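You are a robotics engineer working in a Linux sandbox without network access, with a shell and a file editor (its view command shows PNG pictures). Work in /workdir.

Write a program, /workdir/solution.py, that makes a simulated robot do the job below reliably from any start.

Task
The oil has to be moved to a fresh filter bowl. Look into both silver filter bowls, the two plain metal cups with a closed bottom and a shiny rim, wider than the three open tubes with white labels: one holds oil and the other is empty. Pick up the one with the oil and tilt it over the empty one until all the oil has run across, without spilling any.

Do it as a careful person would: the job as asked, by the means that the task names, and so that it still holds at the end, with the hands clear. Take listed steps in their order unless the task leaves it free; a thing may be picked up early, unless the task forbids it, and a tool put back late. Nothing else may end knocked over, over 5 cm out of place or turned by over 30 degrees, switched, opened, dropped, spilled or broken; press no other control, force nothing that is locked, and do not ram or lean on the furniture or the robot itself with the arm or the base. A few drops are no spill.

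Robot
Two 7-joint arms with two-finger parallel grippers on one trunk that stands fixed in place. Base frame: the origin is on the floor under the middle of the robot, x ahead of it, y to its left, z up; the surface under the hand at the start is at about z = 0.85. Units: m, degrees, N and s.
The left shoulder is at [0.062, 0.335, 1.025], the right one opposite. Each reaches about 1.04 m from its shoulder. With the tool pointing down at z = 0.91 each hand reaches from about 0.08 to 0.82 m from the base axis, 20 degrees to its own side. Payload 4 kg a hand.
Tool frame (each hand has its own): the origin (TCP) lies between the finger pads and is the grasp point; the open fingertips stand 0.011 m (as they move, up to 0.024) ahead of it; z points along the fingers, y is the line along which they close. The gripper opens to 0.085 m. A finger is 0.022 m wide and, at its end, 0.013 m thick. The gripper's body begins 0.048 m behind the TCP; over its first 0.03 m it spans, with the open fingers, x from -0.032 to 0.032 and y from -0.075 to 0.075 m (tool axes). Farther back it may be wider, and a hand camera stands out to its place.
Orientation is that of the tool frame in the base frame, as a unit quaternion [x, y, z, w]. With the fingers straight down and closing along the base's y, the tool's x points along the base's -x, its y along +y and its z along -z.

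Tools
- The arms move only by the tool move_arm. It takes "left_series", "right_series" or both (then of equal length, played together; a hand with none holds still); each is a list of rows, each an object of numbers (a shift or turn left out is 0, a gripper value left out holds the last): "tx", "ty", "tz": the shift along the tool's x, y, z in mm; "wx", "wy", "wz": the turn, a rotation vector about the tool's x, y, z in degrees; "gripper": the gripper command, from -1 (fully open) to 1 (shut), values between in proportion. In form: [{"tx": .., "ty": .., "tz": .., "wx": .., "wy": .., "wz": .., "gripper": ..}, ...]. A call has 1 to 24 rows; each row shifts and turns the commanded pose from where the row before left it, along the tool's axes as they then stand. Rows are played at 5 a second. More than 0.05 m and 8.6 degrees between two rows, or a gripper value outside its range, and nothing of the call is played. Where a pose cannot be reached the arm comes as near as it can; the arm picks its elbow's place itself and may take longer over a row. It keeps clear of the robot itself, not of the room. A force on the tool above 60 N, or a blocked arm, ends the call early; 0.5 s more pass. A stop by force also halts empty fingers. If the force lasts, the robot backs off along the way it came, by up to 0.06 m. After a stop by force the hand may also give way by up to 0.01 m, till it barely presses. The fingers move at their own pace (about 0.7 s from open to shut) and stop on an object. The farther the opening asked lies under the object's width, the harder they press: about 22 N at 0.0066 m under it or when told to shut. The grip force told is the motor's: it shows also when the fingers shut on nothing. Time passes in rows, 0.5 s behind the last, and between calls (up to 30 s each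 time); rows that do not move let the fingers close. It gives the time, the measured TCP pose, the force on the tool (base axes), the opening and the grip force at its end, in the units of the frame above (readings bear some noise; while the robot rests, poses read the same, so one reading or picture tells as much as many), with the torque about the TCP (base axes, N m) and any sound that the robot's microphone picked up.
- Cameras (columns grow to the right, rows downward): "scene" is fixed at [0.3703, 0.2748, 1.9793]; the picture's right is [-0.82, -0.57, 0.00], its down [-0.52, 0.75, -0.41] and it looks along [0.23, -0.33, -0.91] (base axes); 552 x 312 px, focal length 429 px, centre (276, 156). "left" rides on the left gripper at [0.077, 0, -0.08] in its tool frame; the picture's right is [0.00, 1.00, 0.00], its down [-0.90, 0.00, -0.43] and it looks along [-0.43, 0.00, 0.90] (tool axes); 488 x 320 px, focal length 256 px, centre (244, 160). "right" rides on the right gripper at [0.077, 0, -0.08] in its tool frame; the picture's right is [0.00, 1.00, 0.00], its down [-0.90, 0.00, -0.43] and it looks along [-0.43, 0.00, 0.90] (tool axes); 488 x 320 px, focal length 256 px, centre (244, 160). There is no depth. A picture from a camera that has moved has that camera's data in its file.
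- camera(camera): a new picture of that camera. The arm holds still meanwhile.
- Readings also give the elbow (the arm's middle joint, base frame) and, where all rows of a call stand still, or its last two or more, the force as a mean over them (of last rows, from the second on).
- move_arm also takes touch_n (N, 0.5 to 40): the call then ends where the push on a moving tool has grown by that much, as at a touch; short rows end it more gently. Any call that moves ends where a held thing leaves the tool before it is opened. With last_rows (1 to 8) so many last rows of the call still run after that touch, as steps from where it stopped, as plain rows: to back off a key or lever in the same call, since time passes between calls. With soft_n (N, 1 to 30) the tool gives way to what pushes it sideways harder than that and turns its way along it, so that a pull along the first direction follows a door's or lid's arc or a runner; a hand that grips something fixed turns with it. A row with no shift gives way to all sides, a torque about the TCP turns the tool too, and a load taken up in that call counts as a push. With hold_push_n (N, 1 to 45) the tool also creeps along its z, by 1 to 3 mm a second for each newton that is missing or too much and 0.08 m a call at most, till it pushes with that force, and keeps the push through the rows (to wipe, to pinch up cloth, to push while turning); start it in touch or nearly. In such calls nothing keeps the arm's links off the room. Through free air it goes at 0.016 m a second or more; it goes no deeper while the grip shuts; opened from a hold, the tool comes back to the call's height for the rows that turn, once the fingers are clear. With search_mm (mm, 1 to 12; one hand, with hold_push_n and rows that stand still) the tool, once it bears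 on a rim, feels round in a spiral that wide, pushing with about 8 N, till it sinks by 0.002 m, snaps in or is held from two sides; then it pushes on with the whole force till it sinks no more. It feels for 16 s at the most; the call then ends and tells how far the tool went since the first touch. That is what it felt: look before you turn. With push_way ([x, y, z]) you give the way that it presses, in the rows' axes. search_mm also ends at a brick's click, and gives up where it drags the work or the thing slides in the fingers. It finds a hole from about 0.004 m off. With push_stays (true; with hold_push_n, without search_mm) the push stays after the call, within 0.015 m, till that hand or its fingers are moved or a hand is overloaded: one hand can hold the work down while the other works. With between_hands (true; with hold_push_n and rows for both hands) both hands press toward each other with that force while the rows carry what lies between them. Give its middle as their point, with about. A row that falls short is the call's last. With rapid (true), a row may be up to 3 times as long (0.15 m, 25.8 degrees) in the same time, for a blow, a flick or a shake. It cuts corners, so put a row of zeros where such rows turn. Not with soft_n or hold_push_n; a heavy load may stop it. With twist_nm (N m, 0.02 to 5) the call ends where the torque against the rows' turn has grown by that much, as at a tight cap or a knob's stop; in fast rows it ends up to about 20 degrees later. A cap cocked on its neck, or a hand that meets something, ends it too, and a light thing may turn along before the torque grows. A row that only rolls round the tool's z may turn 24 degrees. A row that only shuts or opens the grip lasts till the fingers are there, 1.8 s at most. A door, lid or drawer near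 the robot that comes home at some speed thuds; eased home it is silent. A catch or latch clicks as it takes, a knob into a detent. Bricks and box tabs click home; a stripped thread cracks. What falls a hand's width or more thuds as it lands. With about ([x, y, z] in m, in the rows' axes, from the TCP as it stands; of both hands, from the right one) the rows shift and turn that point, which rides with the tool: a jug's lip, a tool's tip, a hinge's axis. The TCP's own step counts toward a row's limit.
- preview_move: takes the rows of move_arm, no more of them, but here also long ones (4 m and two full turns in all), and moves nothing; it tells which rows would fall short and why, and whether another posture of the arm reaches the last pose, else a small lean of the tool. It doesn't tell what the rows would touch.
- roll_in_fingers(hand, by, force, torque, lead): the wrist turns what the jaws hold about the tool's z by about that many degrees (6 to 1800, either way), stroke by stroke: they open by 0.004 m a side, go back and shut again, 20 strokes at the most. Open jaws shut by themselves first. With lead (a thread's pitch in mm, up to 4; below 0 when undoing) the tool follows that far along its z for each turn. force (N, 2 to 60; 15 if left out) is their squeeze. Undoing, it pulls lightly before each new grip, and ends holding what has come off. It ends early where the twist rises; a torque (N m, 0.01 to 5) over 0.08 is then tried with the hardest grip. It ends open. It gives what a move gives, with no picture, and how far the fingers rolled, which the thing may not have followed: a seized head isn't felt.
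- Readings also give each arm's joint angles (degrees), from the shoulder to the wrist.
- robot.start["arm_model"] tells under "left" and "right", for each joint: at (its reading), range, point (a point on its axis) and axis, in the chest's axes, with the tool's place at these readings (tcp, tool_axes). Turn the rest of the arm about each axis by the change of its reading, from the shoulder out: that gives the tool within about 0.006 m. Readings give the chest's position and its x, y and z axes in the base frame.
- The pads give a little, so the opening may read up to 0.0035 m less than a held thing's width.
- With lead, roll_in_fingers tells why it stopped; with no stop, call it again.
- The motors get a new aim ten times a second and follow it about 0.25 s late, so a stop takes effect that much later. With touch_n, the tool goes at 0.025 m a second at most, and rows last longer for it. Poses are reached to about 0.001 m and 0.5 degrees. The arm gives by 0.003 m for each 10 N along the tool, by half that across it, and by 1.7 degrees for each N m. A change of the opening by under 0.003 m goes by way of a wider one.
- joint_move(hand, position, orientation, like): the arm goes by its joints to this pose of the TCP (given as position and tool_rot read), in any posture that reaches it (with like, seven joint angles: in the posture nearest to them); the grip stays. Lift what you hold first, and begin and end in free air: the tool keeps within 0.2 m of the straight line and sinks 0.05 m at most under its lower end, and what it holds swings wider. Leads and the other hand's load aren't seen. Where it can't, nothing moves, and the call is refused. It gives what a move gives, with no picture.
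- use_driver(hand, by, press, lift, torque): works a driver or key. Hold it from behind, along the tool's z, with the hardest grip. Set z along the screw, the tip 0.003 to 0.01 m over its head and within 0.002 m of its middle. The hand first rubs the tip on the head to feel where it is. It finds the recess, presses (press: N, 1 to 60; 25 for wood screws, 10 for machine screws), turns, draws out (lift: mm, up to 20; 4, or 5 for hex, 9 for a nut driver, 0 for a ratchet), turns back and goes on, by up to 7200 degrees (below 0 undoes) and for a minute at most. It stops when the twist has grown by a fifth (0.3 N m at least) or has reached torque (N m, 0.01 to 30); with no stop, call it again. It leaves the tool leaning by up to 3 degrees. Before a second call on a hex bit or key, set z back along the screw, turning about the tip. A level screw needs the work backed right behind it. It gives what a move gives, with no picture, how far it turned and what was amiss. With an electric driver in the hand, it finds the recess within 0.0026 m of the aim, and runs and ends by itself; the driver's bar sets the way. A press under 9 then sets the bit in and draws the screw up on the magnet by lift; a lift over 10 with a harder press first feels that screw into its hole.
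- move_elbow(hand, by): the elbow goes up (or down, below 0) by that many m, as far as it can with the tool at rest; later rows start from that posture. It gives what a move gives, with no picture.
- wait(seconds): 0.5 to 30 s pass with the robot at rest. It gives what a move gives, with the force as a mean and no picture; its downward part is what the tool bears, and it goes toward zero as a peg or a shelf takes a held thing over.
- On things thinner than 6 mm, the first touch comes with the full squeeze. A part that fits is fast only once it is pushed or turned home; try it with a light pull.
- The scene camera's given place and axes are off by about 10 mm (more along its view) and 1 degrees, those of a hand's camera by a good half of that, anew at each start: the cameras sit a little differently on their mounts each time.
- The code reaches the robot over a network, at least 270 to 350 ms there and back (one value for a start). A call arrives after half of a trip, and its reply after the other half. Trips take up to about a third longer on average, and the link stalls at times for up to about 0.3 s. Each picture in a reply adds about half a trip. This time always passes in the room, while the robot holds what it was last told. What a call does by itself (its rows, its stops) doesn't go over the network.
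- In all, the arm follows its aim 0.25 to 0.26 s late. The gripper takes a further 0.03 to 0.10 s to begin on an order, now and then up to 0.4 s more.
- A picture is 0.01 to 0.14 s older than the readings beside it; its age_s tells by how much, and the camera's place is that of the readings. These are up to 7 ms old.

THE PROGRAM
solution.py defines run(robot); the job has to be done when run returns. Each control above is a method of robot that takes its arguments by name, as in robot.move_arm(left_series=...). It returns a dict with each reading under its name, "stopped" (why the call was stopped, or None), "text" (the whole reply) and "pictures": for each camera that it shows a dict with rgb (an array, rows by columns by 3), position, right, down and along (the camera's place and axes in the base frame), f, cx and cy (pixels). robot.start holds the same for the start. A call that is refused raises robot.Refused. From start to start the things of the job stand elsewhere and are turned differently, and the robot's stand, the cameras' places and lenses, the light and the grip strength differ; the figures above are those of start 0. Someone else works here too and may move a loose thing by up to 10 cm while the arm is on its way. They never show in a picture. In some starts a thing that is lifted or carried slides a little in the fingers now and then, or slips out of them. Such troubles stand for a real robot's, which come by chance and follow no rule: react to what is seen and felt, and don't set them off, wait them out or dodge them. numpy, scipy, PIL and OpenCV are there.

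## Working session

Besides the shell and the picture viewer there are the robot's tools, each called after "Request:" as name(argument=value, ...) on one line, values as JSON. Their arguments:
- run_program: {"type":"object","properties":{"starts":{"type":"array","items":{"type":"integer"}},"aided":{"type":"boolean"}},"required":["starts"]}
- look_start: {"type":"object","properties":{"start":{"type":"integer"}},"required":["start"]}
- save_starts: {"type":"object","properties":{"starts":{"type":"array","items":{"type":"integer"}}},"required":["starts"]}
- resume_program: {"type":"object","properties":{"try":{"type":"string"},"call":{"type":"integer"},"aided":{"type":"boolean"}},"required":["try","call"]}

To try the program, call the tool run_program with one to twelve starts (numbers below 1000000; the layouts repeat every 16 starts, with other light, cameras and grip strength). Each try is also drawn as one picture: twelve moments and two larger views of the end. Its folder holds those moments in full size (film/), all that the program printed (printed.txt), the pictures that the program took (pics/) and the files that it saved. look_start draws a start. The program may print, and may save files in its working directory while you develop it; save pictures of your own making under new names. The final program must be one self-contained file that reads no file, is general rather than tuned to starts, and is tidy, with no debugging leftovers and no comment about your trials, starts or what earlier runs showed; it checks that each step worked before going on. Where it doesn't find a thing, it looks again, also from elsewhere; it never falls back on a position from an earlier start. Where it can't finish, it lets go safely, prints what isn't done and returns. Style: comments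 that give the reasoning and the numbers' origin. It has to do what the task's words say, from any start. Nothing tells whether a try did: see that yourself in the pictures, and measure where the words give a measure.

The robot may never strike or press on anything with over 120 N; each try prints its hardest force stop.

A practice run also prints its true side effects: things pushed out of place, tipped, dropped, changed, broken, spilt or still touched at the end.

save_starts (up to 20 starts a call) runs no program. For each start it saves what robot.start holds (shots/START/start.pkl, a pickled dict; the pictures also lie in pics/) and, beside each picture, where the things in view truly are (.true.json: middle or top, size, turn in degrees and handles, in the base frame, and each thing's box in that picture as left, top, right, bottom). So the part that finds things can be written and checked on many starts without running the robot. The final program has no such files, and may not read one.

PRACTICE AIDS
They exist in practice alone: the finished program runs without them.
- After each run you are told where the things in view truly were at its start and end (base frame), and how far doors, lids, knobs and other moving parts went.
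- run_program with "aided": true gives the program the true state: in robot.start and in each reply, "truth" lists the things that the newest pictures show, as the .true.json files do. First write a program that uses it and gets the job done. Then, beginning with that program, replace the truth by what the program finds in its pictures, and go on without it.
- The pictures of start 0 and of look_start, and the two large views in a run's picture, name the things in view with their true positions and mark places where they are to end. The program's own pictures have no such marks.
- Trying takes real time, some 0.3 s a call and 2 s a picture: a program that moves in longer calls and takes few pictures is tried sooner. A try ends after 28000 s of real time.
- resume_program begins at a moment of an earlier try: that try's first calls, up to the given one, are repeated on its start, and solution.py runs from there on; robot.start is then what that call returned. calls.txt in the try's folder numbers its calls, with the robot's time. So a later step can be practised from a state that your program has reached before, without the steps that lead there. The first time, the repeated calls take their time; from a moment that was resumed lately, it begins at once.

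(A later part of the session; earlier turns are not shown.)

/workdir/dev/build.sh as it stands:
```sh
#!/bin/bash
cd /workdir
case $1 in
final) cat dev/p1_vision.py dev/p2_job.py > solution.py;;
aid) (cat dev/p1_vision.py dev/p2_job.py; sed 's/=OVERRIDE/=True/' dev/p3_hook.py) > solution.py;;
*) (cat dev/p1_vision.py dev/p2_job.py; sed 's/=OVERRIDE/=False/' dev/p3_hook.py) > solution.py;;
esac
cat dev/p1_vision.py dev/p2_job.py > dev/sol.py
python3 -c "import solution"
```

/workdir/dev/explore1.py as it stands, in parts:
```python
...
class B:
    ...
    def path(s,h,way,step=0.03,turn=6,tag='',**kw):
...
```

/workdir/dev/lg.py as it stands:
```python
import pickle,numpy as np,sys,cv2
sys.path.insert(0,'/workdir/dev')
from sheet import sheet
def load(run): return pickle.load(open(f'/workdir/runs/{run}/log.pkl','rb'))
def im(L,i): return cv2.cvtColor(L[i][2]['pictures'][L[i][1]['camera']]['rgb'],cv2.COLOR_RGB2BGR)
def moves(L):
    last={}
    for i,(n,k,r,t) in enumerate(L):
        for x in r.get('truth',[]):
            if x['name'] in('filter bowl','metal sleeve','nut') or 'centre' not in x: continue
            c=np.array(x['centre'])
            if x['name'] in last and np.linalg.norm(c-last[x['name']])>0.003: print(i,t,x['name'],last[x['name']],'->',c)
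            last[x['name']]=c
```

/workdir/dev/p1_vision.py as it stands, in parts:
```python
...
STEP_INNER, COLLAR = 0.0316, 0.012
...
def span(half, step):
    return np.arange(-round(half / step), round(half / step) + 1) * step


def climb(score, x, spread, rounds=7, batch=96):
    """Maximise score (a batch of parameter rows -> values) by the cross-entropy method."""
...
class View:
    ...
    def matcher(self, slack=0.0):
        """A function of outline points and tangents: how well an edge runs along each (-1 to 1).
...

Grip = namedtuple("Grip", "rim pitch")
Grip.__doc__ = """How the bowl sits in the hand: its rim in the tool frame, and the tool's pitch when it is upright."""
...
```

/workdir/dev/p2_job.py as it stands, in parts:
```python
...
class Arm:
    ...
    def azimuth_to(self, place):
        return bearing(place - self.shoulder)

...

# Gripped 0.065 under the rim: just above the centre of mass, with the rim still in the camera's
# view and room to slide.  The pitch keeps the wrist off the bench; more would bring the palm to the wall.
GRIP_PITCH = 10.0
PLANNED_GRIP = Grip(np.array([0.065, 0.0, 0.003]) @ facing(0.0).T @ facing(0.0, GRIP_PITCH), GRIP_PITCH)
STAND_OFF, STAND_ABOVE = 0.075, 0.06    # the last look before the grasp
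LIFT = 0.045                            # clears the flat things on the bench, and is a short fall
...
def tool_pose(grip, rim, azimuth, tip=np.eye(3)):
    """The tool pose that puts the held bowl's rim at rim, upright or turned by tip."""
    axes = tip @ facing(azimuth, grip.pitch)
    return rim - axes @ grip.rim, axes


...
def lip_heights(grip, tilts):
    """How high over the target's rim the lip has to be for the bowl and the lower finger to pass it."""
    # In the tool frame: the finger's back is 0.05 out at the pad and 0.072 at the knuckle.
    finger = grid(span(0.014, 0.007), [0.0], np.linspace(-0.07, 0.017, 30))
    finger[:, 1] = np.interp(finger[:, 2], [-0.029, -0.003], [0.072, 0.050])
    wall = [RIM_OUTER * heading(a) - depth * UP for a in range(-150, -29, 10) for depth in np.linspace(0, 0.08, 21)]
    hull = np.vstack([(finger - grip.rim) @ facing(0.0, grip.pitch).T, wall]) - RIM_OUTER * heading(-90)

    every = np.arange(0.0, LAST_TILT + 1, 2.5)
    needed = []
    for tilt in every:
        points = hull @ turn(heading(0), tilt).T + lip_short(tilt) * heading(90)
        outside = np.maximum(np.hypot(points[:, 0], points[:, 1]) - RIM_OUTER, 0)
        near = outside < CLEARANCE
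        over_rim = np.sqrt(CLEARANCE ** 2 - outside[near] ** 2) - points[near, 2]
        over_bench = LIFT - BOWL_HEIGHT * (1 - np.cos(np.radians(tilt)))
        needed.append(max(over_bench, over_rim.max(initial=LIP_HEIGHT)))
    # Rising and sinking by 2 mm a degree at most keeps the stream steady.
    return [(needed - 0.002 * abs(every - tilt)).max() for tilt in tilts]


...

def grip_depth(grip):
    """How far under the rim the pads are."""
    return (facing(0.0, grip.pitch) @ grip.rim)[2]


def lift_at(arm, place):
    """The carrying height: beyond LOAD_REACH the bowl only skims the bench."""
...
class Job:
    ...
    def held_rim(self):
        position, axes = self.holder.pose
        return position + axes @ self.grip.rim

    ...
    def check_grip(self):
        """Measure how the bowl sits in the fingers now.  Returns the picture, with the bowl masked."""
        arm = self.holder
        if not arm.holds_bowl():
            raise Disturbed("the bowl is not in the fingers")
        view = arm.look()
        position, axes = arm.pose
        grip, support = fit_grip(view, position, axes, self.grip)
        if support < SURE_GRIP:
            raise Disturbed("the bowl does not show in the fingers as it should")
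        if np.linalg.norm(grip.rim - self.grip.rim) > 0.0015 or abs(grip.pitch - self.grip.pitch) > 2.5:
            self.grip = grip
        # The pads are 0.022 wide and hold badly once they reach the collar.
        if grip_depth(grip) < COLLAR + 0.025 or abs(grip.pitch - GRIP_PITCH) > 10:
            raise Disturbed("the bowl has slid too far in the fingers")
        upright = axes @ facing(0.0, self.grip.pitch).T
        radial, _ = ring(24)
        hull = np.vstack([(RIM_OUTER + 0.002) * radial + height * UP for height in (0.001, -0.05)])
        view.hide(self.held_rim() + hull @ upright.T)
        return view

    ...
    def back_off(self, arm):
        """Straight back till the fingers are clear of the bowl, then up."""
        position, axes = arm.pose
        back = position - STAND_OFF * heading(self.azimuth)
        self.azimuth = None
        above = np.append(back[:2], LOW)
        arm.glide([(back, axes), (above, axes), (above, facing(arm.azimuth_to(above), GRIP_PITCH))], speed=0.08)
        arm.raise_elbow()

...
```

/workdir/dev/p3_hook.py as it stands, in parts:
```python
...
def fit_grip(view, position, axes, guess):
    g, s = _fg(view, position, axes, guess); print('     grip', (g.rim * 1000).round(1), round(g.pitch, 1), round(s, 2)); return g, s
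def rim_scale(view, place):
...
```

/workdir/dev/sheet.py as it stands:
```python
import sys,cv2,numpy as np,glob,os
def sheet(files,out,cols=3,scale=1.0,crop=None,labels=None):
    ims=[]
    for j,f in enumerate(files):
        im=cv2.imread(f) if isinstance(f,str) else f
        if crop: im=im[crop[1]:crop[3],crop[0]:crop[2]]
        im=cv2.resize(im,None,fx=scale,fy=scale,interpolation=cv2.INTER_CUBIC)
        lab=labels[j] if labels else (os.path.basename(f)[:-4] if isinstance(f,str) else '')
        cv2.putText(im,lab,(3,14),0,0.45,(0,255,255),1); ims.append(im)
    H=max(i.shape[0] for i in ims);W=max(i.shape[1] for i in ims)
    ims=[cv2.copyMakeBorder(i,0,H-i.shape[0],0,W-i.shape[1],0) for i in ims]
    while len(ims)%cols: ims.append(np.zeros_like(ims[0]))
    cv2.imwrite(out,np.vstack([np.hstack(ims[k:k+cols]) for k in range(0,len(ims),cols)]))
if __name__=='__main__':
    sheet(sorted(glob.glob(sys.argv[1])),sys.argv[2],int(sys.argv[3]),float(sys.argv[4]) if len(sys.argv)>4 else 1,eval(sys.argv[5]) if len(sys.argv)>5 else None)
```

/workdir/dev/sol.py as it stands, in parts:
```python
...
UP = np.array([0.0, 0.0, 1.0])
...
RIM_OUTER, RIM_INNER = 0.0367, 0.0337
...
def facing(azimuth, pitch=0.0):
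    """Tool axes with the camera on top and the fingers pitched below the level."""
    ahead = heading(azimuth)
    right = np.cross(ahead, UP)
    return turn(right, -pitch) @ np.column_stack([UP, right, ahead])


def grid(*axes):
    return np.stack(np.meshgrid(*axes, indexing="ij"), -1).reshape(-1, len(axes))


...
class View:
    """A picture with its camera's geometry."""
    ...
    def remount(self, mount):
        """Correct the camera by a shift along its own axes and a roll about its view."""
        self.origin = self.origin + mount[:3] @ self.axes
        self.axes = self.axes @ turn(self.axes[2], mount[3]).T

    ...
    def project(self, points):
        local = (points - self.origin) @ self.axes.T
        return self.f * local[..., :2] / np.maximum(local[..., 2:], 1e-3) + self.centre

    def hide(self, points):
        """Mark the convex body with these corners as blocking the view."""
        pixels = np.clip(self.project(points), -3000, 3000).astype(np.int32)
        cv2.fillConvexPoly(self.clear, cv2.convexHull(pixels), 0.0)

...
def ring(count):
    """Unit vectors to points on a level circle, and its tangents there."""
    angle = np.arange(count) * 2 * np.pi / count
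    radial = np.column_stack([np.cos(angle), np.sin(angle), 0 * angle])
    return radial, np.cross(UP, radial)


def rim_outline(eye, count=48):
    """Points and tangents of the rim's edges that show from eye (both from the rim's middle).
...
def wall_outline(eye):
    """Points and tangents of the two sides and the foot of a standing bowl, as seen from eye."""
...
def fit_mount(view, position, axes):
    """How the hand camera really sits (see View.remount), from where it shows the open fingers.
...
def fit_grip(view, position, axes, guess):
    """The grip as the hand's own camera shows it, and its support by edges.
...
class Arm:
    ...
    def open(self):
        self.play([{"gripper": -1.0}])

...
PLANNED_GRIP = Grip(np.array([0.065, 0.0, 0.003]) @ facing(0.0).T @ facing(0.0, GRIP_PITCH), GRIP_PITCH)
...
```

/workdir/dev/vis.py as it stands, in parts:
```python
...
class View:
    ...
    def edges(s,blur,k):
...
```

```bash
cd /workdir && cat > dev/mkset.py <<'E'
# replay of the hand pictures with the mount fit, as the program saw them
import sys,os; sys.path.insert(0,'/workdir/dev')
from lg import *
from sol import *
from multiprocessing import Pool
def one(run):
    f=f'/workdir/dev/set/{run}.pkl'
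    if os.path.exists(f): return
    L=load(run); out=[]; rd=dict(L[0][2]); edges={'left':[],'right':[]}; mount={'left':np.zeros(4),'right':np.zeros(4)}
    for i,(n,k,r,t) in enumerate(L[1:],1):
        if n!='camera': rd.update(r); continue
        h=k['camera']
        if h=='scene': continue
        p=np.array(rd[h+'_position']);R=Rotation.from_quat(rd[h+'_tool_rot']).as_matrix(); w=rd[h+'_gripper_width']
        v=View(r['pictures'][h])
        if w>0.0834 and len(edges[h])<4:
            edges[h].append(v.edges); v.edges=np.mean(edges[h],0); mount[h],_=fit_mount(v,p,R)
        out.append(dict(run=run,i=i,tag=t,hand=h,pic=r['pictures'][h],p=p,R=R,w=w,mount=mount[h],truth=r.get('truth')))
    pickle.dump(out,open(f,'wb'))
def view_of(d):
    v=View(d['pic']); v.remount(d['mount']); half=d['w']/2
    for side in (-1, 1):
        for width, length in ((0.016, (-0.03, 0.018)), (0.04, (-0.06, -0.02))):
            v.hide(d['p'] + grid([-0.014, 0.014], side * np.array([half - 0.001, half + width]), length) @ d['R'].T)
    return v
if __name__=='__main__':
    os.makedirs('/workdir/dev/set',exist_ok=True)
    runs=[r for r in sorted(os.listdir('/workdir/runs')) if os.path.exists(f'/workdir/runs/{r}/log.pkl') and not r.startswith('002')]
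    with Pool(4) as P: P.map(one,runs)
E
nproc; free -g | head -2; time python3 dev/mkset.py
cat > dev/grip_t.py <<'E'
import sys,glob; sys.path.insert(0,'/workdir/dev')
from mkset import *
import sol
def one(f):
    res=[]
    for d in pickle.load(open(f,'rb')):
        if 'check_grip' not in d['tag'] or not d['truth']: continue
        B=[x for x in d['truth'] if x['name']=='filter bowl']
        if not B: continue
        b=min(B,key=lambda x:np.linalg.norm(np.array(x['centre'])-d['p']))
        c=(np.array(b['centre'])-d['p'])@d['R']; rim=c+0.06*facing(0,10.5)[2]
        g,s=sol.fit_grip(view_of(d),d['p'],d['R'],PLANNED_GRIP)
        res.append((d['run'],d['i'],b['tilt'],(g.rim-rim)*1000,g.pitch,s,rim[0]))
    return res
if __name__=='__main__':
    with Pool(4) as P: R=sum(P.map(one,sorted(glob.glob('/workdir/dev/set/*.pkl'))),[])
    E=np.array([r[3] for r in R]);S=np.array([r[5] for r in R]);Pi=np.array([r[4] for r in R])
    bad=(np.abs(E).max(1)>3.5)|(abs(Pi-10.5)>3)
    print(len(R),'bad',bad.sum(),'mean',E[~bad].mean(0).round(2),'sd',E[~bad].std(0).round(2),'pitch',Pi[~bad].mean().round(1),Pi[~bad].std().round(1),'support',np.percentile(S[~bad],[0,1,5,50,100]).round(2))
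    for r,b in zip(R,bad):
        if b: print(r[0],r[1],r[2],r[3].round(1),round(r[4],1),round(r[5],2),round(r[6],3))
E
time python3 dev/grip_t.py
```

```text
2
               total        used        free      shared  buff/cache   available
Mem:               3           0           3           0           0           3
231 bad 27 mean [1.06 0.27 0.02] sd [0.79 0.69 0.73] pitch 10.4 0.6 support [0.4  0.41 0.46 0.58 0.69]
007_start1 47 1 [17.4  0.7 13.6] -8.9 0.51 0.046
009_start11 46 102 [ 4.1 -0.  -0.3] 11.5 0.5 0.061
009_start11 49 125 [ 4.3 -0.1 -1. ] 11.4 0.51 0.061
009_start11 56 1 [ 8.  -1.4 17.1] -4.7 0.48 0.06
009_start14 37 0 [ 0.7  0.3 -3.5] 13.7 0.67 0.054
009_start14 41 45 [ 0.5  1.5 -3.3] 13.7 0.65 0.054
009_start14 45 66 [ 0.9  1.8 -5.2] 15.5 0.52 0.048
009_start14 47 77 [ 0.8  1.9 -5.1] 15.5 0.52 0.049
009_start14 49 88 [ 0.8  1.4 -5. ] 15.6 0.56 0.048
009_start14 51 102 [ 0.9  1.5 -4.8] 15.4 0.55 0.049
009_start14 54 125 [ 1.9  1.1 -4.5] 13.8 0.45 0.049
009_start14 57 0 [ 0.2  1.4 -6. ] 16.0 0.68 0.045
009_start14 59 1 [30.3 -2.1 17.9] -2.7 0.55 0.042
009_start14 61 0 [-0.3  0.5 -4.7] 15.0 0.54 0.042
009_start14 63 0 [-0.2  0.4 -6.3] 16.5 0.66 0.041
009_start3 25 0 [ 8.6 -1.5  8.3] -5.5 0.65 0.065
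009_start4 25 0 [ 9.9  1.9 22.6] 1.9 0.48 0.064
009_start5 43 88 [ 3.6 -0.3 -0.4] 10.7 0.48 0.064
009_start5 45 102 [ 3.9 -0.3  0.7] 10.5 0.49 0.064
009_start5 48 125 [ 3.7 -0.1 -0.3] 10.1 0.54 0.065
009_start6 30 0 [ 7.8  3.8 18.5] -3.4 0.69 0.064
009_start6 58 0 [ 7.9  1.6 16.9] -3.5 0.58 0.064
009_start6 86 0 [ 7.3  5.4 15.2] -3.7 0.7 0.065
009_start6 114 0 [ 7.6  5.4 18.8] -3.5 0.67 0.065
009_start6 142 1 [ 7.9  5.1 19.9] -4.0 0.72 0.063
009_start6 169 0 [ 7.2  2.3 18.6] -4.2 0.65 0.064
009_start8 41 77 [ 4.6 -0.1 15.4] 6.1 0.38 0.065
real	0m21.153s
user	0m30.367s
sys	0m9.881s

real	0m41.222s
user	1m2.310s
sys	0m16.425s
```

```bash
cd /workdir && cat > dev/grip_v.py <<'E'
import sys; sys.path.insert(0,'/workdir/dev')
from mkset import *
import sol
def get(run,i): return [d for d in pickle.load(open(f'/workdir/dev/set/{run}.pkl','rb')) if d['i']==i][0]
def draw(d,g,S=2):
    v=view_of(d); im=cv2.resize(cv2.cvtColor(v.rgb,cv2.COLOR_RGB2BGR),None,fx=S,fy=S,interpolation=cv2.INTER_CUBIC)
    U=d['R']@facing(0,g.pitch).T; c=d['p']+d['R']@g.rim
    eye=(v.origin-c)@U
    P,_=rim_outline(eye,48); rad,_=ring(48)
    P=np.vstack([P,RIM_OUTER*rad[12:37]-0.016*UP]+[wall_outline(eye)[0][:20]])
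    for u in (v.project(c+P@U.T)+0.5)*S: cv2.circle(im,tuple(int(x) for x in u),1,(0,0,255),-1)
    return im
if __name__=='__main__':
    ims=[]
    for run,i in (('009_start8',41),('009_start5',43),('009_start11',46),('009_start14',63)):
        d=get(run,i); v=view_of(d)
        g,s=sol.fit_grip(v,d['p'],d['R'],PLANNED_GRIP); print(g,s)
        ims.append(draw(d,g))
    sheet(ims,'/workdir/dev/a.png',2,0.85)
E
python3 dev/grip_v.py
```

```text
Grip(rim=array([ 6.99289266e-02, -4.40574470e-05,  8.76261670e-03]), pitch=np.float64(6.126840845549978)) 0.3837086144107393
Grip(rim=array([ 0.06742168, -0.00014789, -0.00913586]), pitch=np.float64(10.713089749806741)) 0.47612609654804405
Grip(rim=array([ 6.46920609e-02,  2.89205168e-05, -1.19518998e-02]), pitch=np.float64(11.463901172384494)) 0.4964492483687048
Grip(rim=array([ 0.04045583,  0.0004273 , -0.01318753]), pitch=np.float64(16.531926245668608)) 0.6572582810283345
```

View /workdir/dev/a.png

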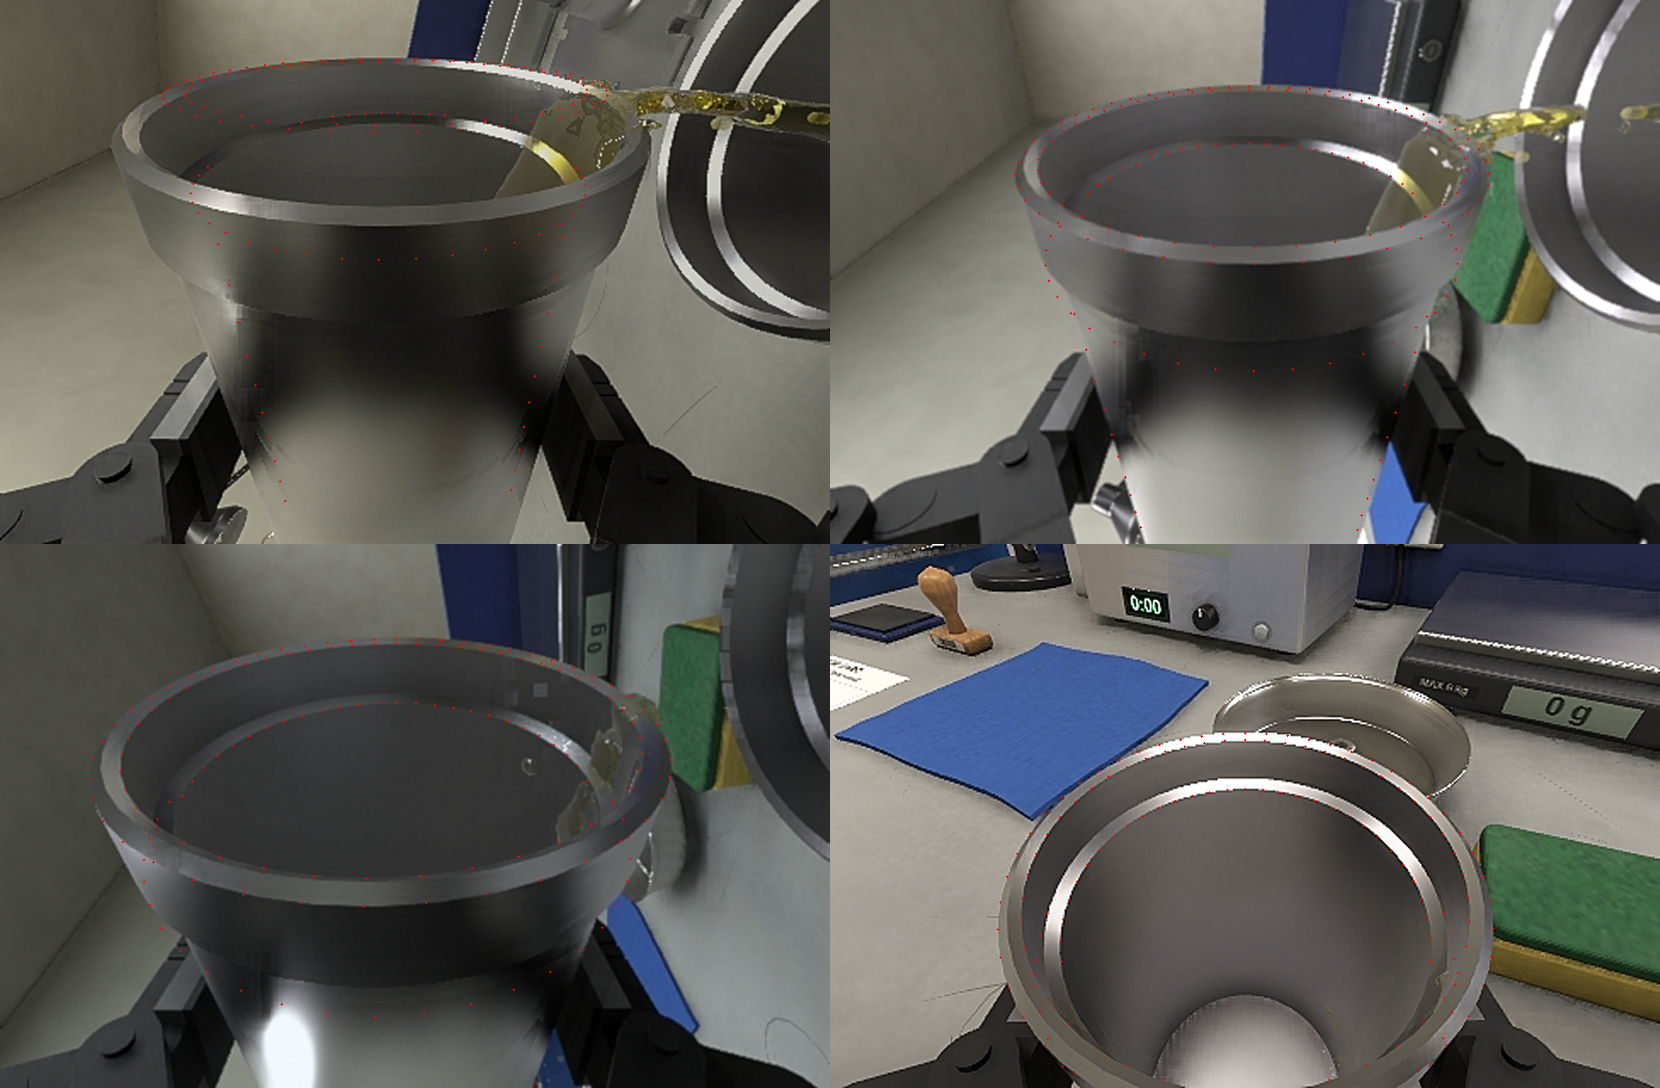

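```bash
cd /workdir && python3 - <<'E'
s=open('dev/p1_vision.py').read()
a=s.index('Grip = namedtuple')
s=s[:a]+'''Grip = namedtuple("Grip", "ahead left depth pitch")
Grip.__doc__ = """How the bowl sits in the hand.

With the bowl upright, the middle of its rim is ahead of, left of and by depth above the TCP,
and the fingers point pitch below the level.
"""


def bowl_in_tool(grips):
    """For rows of grips: the bowl's axes (ahead, left, up, as rows) and its rim, in the tool frame."""
    grips = np.asarray(grips, float)
    c, s = np.cos(np.radians(grips[..., 3])), np.sin(np.radians(grips[..., 3]))
    zero = 0 * c
    axes = np.stack([np.stack([s, zero, c], -1), np.stack([zero, zero - 1, zero], -1), np.stack([c, zero, -s], -1)], -2)
    return axes, (grips[..., None, :3] @ axes)[..., 0, :]


def fit_grip(view, position, axes, last):
    """The grip as the hand's own camera shows it, and its support by edges.

    The pads centre the bowl between them, so it can only slide and swing in their plane.
    """
    eye = (view.origin - position) @ axes

    def score(near, slack, count):
        match = view.matcher(slack)
        bowl, rim = bowl_in_tool(near)
        points, tangents = rim_outline(bowl @ (eye - rim), count)

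        def of(grips):
            bowl, rim = bowl_in_tool(grips)
            support = match(position + (rim[:, None] + points @ bowl) @ axes.T, tangents @ bowl @ axes.T).mean(-1)
            # Seen edge-on, a rim would fit any straight edge behind it.
            return support * np.clip(((eye - rim) * bowl[:, 2]).sum(-1) / 0.015, 0, 1)
        return of

    grips = grid(last.ahead + span(0.008, 0.002), [last.left], np.arange(0.0, 0.076, 0.0015), last.pitch + span(12, 2.0))
    starts = grips[np.argsort(-score(last, 3.0, 32)(grips))[:8]]
    rough = [climb(score(start, 2.0, 48), start, [0.001, 0.001, 0.001, 1.5], rounds=4, batch=48) for start in (*starts, last)]
    fits = [climb(score(start, 0.0, 64), start, [0.0005, 0.0005, 0.0005, 0.7])
            for start in (last, *(start for start, _ in sorted(rough, key=lambda fit: -fit[1])[:2]))]
    best, support = max(fits, key=lambda fit: fit[1])
    return Grip(*best), support
'''
open('dev/p1_vision.py','w').write(s)
s=open('dev/p2_job.py').read()
def rep(a,b):
    global s
    assert s.count(a)==1,(a,s.count(a))
    s=s.replace(a,b)
rep('''GRIP_PITCH = 10.0
PLANNED_GRIP = Grip(np.array([0.065, 0.0, 0.003]) @ facing(0.0).T @ facing(0.0, GRIP_PITCH), GRIP_PITCH)
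''','''PLANNED_GRIP = Grip(ahead=0.003, left=0.0, depth=0.06, pitch=10.0)
''')
rep('Gripped 0.065 under','Gripped 0.06 under')
rep("    return rim - axes @ grip.rim, axes","    return rim - axes @ bowl_in_tool(grip)[1], axes")
rep("np.vstack([(finger - grip.rim) @ facing(0.0, grip.pitch).T, wall])","np.vstack([finger @ facing(0.0, grip.pitch).T - grip[:3], wall])")
rep('''def grip_depth(grip):
    """How far under the rim the pads are."""
    return (facing(0.0, grip.pitch) @ grip.rim)[2]


''','')
rep("        return position + axes @ self.grip.rim","        return position + axes @ bowl_in_tool(self.grip)[1]")
rep("np.linalg.norm(grip.rim - self.grip.rim) > 0.0015","np.linalg.norm(np.subtract(grip, self.grip)[:3]) > 0.002")
rep("grip_depth(grip) < COLLAR + 0.025 or abs(grip.pitch - GRIP_PITCH) > 10","grip.depth < COLLAR + 0.015 or abs(grip.pitch - PLANNED_GRIP.pitch) > 12")
rep("facing(arm.azimuth_to(above), GRIP_PITCH)","facing(arm.azimuth_to(above), PLANNED_GRIP.pitch)")
open('dev/p2_job.py','w').write(s)
s=open('dev/p3_hook.py').read()
s=s.replace("(g.rim * 1000).round(1)","(np.array(g[:3]) * 1000).round(1)")
open('dev/p3_hook.py','w').write(s)
s=open('dev/grip_t.py').read()
s=s.replace("(g.rim-rim)*1000","(bowl_in_tool(g)[1]-0.06*bowl_in_tool(g)[0][2]-c)*1000").replace("(abs(Pi-10.5)>3)","(abs(Pi-12)>5.5)").replace(">3.5",">4.5")
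open('dev/grip_t.py','w').write(s)
E
dev/build.sh dev; sed -i 's/Pool(4)/Pool(2)/' dev/grip_t.py dev/mkset.py; time OMP_NUM_THREADS=1 python3 dev/grip_t.py
```

```text
231 bad 0 mean [ 1.14  0.29 -0.04] sd [0.89 0.69 0.72] pitch 10.7 1.2 support [0.41 0.42 0.48 0.57 0.69]
real	0m33.892s
user	0m57.129s
sys	0m6.447s
```

```bash
cd /workdir && cat > dev/lip.py <<'E'
import sys; sys.path.insert(0,'/workdir/dev')
from lg import *
from sol import *
for run in sys.argv[1:]:
    L=load(run); out=[]; tgt=None; q=None; fmax=0
    for i,(n,k,r,t) in enumerate(L):
        B=[x for x in r.get('truth',[]) if x['name']=='filter bowl']
        up=[x for x in B if x['tilt']<3 and abs(x['centre'][2]-0.91)<0.002]
        if 'tilt_to<pour' in t:
            h='right' if 'right_series' in k else 'left'
            held=[x for x in B if x['tilt']>20]
            if up: tgt=np.array(up[0]['centre'])+[0,0,.06]
            if not held or tgt is None: continue
            R=Rotation.from_quat(r[h+'_tool_rot']).as_matrix(); ax=R@facing(0,10.5)[2]
            tw=ax*[1,1,0]; tw/=np.linalg.norm(tw); dn=-UP+ax*ax[2]; dn/=np.linalg.norm(dn)
            lip=np.array(held[0]['centre'])+0.06*ax+RIM_OUTER*dn-tgt
            out.append(f"{held[0]['tilt']}:({1000*lip@tw:.0f},{1000*lip@np.cross(UP,tw):.0f},{1000*lip[2]:.0f})")
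            q=np.round(r[h+'_joint angles']).astype(int).tolist(); fmax=max(fmax,r[h+'_ft_force'][2]); el=np.round(r[h+'_elbow'],2)
    print(run[4:],*out,'q',q,'Fz',fmax)
E
python3 dev/lip.py $(ls runs | grep 009); for s in 4 14 0 2 3 5 6 7 8 9 10 11; do grep "rim err.*0.012" runs/009_start$s/printed.txt | sed 's/ slack.*//; s/ *rim err//' | tr '\n' ' '; echo; done; grep -h "out of reach" runs/009*/printed.txt | grep -v raise_elbow | cut -c1-300 | head; grep -h "stopped in" runs/009*/printed.txt | grep -v set_down | cut -c1-200
```

```text
start0 45:(-7,-1,76) 55:(-7,-0,63) 66:(-7,-1,51) 77:(-6,-2,29) 88:(-5,-2,27) 102:(-6,-1,26) 125:(-5,-1,30) q [70, 44, 31, 127, -9, -80, 106] Fz 0
start10 45:(-7,-1,77) 55:(-8,-1,65) 66:(-5,1,53) 77:(-7,-0,31) 88:(-5,1,29) 102:(-6,-0,29) 125:(-5,0,29) q [63, 47, 41, 136, -1, -91, 96] Fz 0
start11 45:(-10,-2,74) 55:(-6,2,63) 66:(-5,2,53) 77:(-8,2,30) 88:(-7,0,30) 102:(-7,2,29) 125:(-8,1,30) q [44, 49, 34, 115, 12, -82, 96] Fz 0
start14 45:(-10,7,74) 55:(-5,6,63) 66:(-13,2,51) 77:(-6,7,48) 88:(-6,6,40) 102:(-5,4,29) 125:(-5,4,30) q [74, 56, 44, 112, -8, -75, 92] Fz 0
start2 45:(-5,-3,73) 55:(-6,-0,63) 66:(-4,-1,48) 77:(-7,1,27) 88:(-6,0,29) 102:(-6,1,28) 125:(-6,0,30) q [61, 43, 30, 129, 0, -84, 105] Fz 0
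start3 45:(-6,-1,74) 55:(-8,1,65) 66:(-5,-0,53) 78:(-8,0,29) 88:(-5,-0,28) 102:(-9,1,28) 125:(-7,-1,31) q [78, 49, 41, 120, -1, -77, 95] Fz 0
start4 45:(-6,2,76) 55:(-6,1,66) 66:(-7,2,53) 77:(-6,1,32) 88:(-8,1,27) 102:(-9,1,27) 125:(-6,1,31) q [88, 64, 45, 77, -61, -38, 135] Fz 0
start5 44:(-7,-1,76) 54:(-7,2,63) 66:(-9,-0,48) 77:(-7,1,26) 88:(-7,1,27) 102:(-7,2,28) 125:(-8,1,29) q [30, 53, 28, 94, 21, -71, 92] Fz 0
start6 45:(-10,1,79) 55:(-7,-2,66) 66:(-8,-0,53) 77:(-7,-2,31) 88:(-6,-1,27) 102:(-7,-2,26) 125:(-7,-2,28) q [31, 48, 24, 109, 24, -79, 98] Fz 0
start7 45:(-6,-0,76) 55:(-7,-1,63) 66:(-9,-1,48) 77:(-7,2,28) 88:(-7,-1,27) 102:(-7,1,27) 125:(-6,-0,28) q [66, 64, 51, 86, -43, -39, 115] Fz 0
start8 45:(-7,-1,75) 55:(-7,2,61) 66:(-8,-1,48) 77:(-9,0,28) 88:(-8,1,28) 102:(-8,1,27) 125:(-9,-0,30) q [59, 48, 42, 128, 9, -89, 93] Fz 0
start9 45:(-8,1,77) 54:(-6,-1,65) 65:(-6,1,52) 77:(-8,1,30) 87:(-7,-0,29) 102:(-6,-0,26) 125:(-6,0,28) q [58, 47, 35, 121, 6, -82, 98] Fz 0
 [-0.2 -1.8  0. ] 0.73  [-0.4 -1.4  0. ] 0.75  [-1.1 -1.5  0. ] 0.64 
 [-1.6 -1.2  0. ] 0.69  [-1.7 -1.1  0. ] 0.77  [-2.2 -0.9  0. ] 0.62 
 [-0.9 -1.7  0. ] 0.71  [-1.2 -1.1  0. ] 0.68  [-1.8 -0.9  0. ] 0.67 
 [-1.3 -2.8  0. ] 0.65  [-1.5 -2.8  0. ] 0.68  [-1.5 -2.2  0. ] 0.61 
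 [-0.4 -0.6  0. ] 0.72  [-0.3 -0.4  0. ] 0.73  [-1.  0.  0.] 0.66 
 [ 0.3 -2.2  0. ] 0.62  [-0.4 -2.   0. ] 0.67  [-0.7 -1.9  0. ] 0.65 
 [0.7 2.4 0. ] 0.65  [0.7 2.2 0. ] 0.66  [0.8 2.3 0. ] 0.59 
 [-0.2 -1.1  0. ] 0.66  [ 0.3 -1.   0. ] 0.63  [ 0.7 -1.3  0. ] 0.59 
 [ 0.9 -1.1  0. ] 0.75  [ 0.6 -1.5  0. ] 0.73  [ 0.1 -1.7  0. ] 0.71 
 [-0.3 -0.5  0. ] 0.71  [-0.4 -0.1  0. ] 0.72  [-1.3 -0.6  0. ] 0.63 
 [-0.7 -1.   0. ] 0.69  [-1.3 -0.6  0. ] 0.7  [-2.  0.  0.] 0.68 
 [ 0.1 -3.7  0. ] 0.7  [-0.1 -3.3  0. ] 0.71  [-1.3 -2.9  0. ] 0.69 
```

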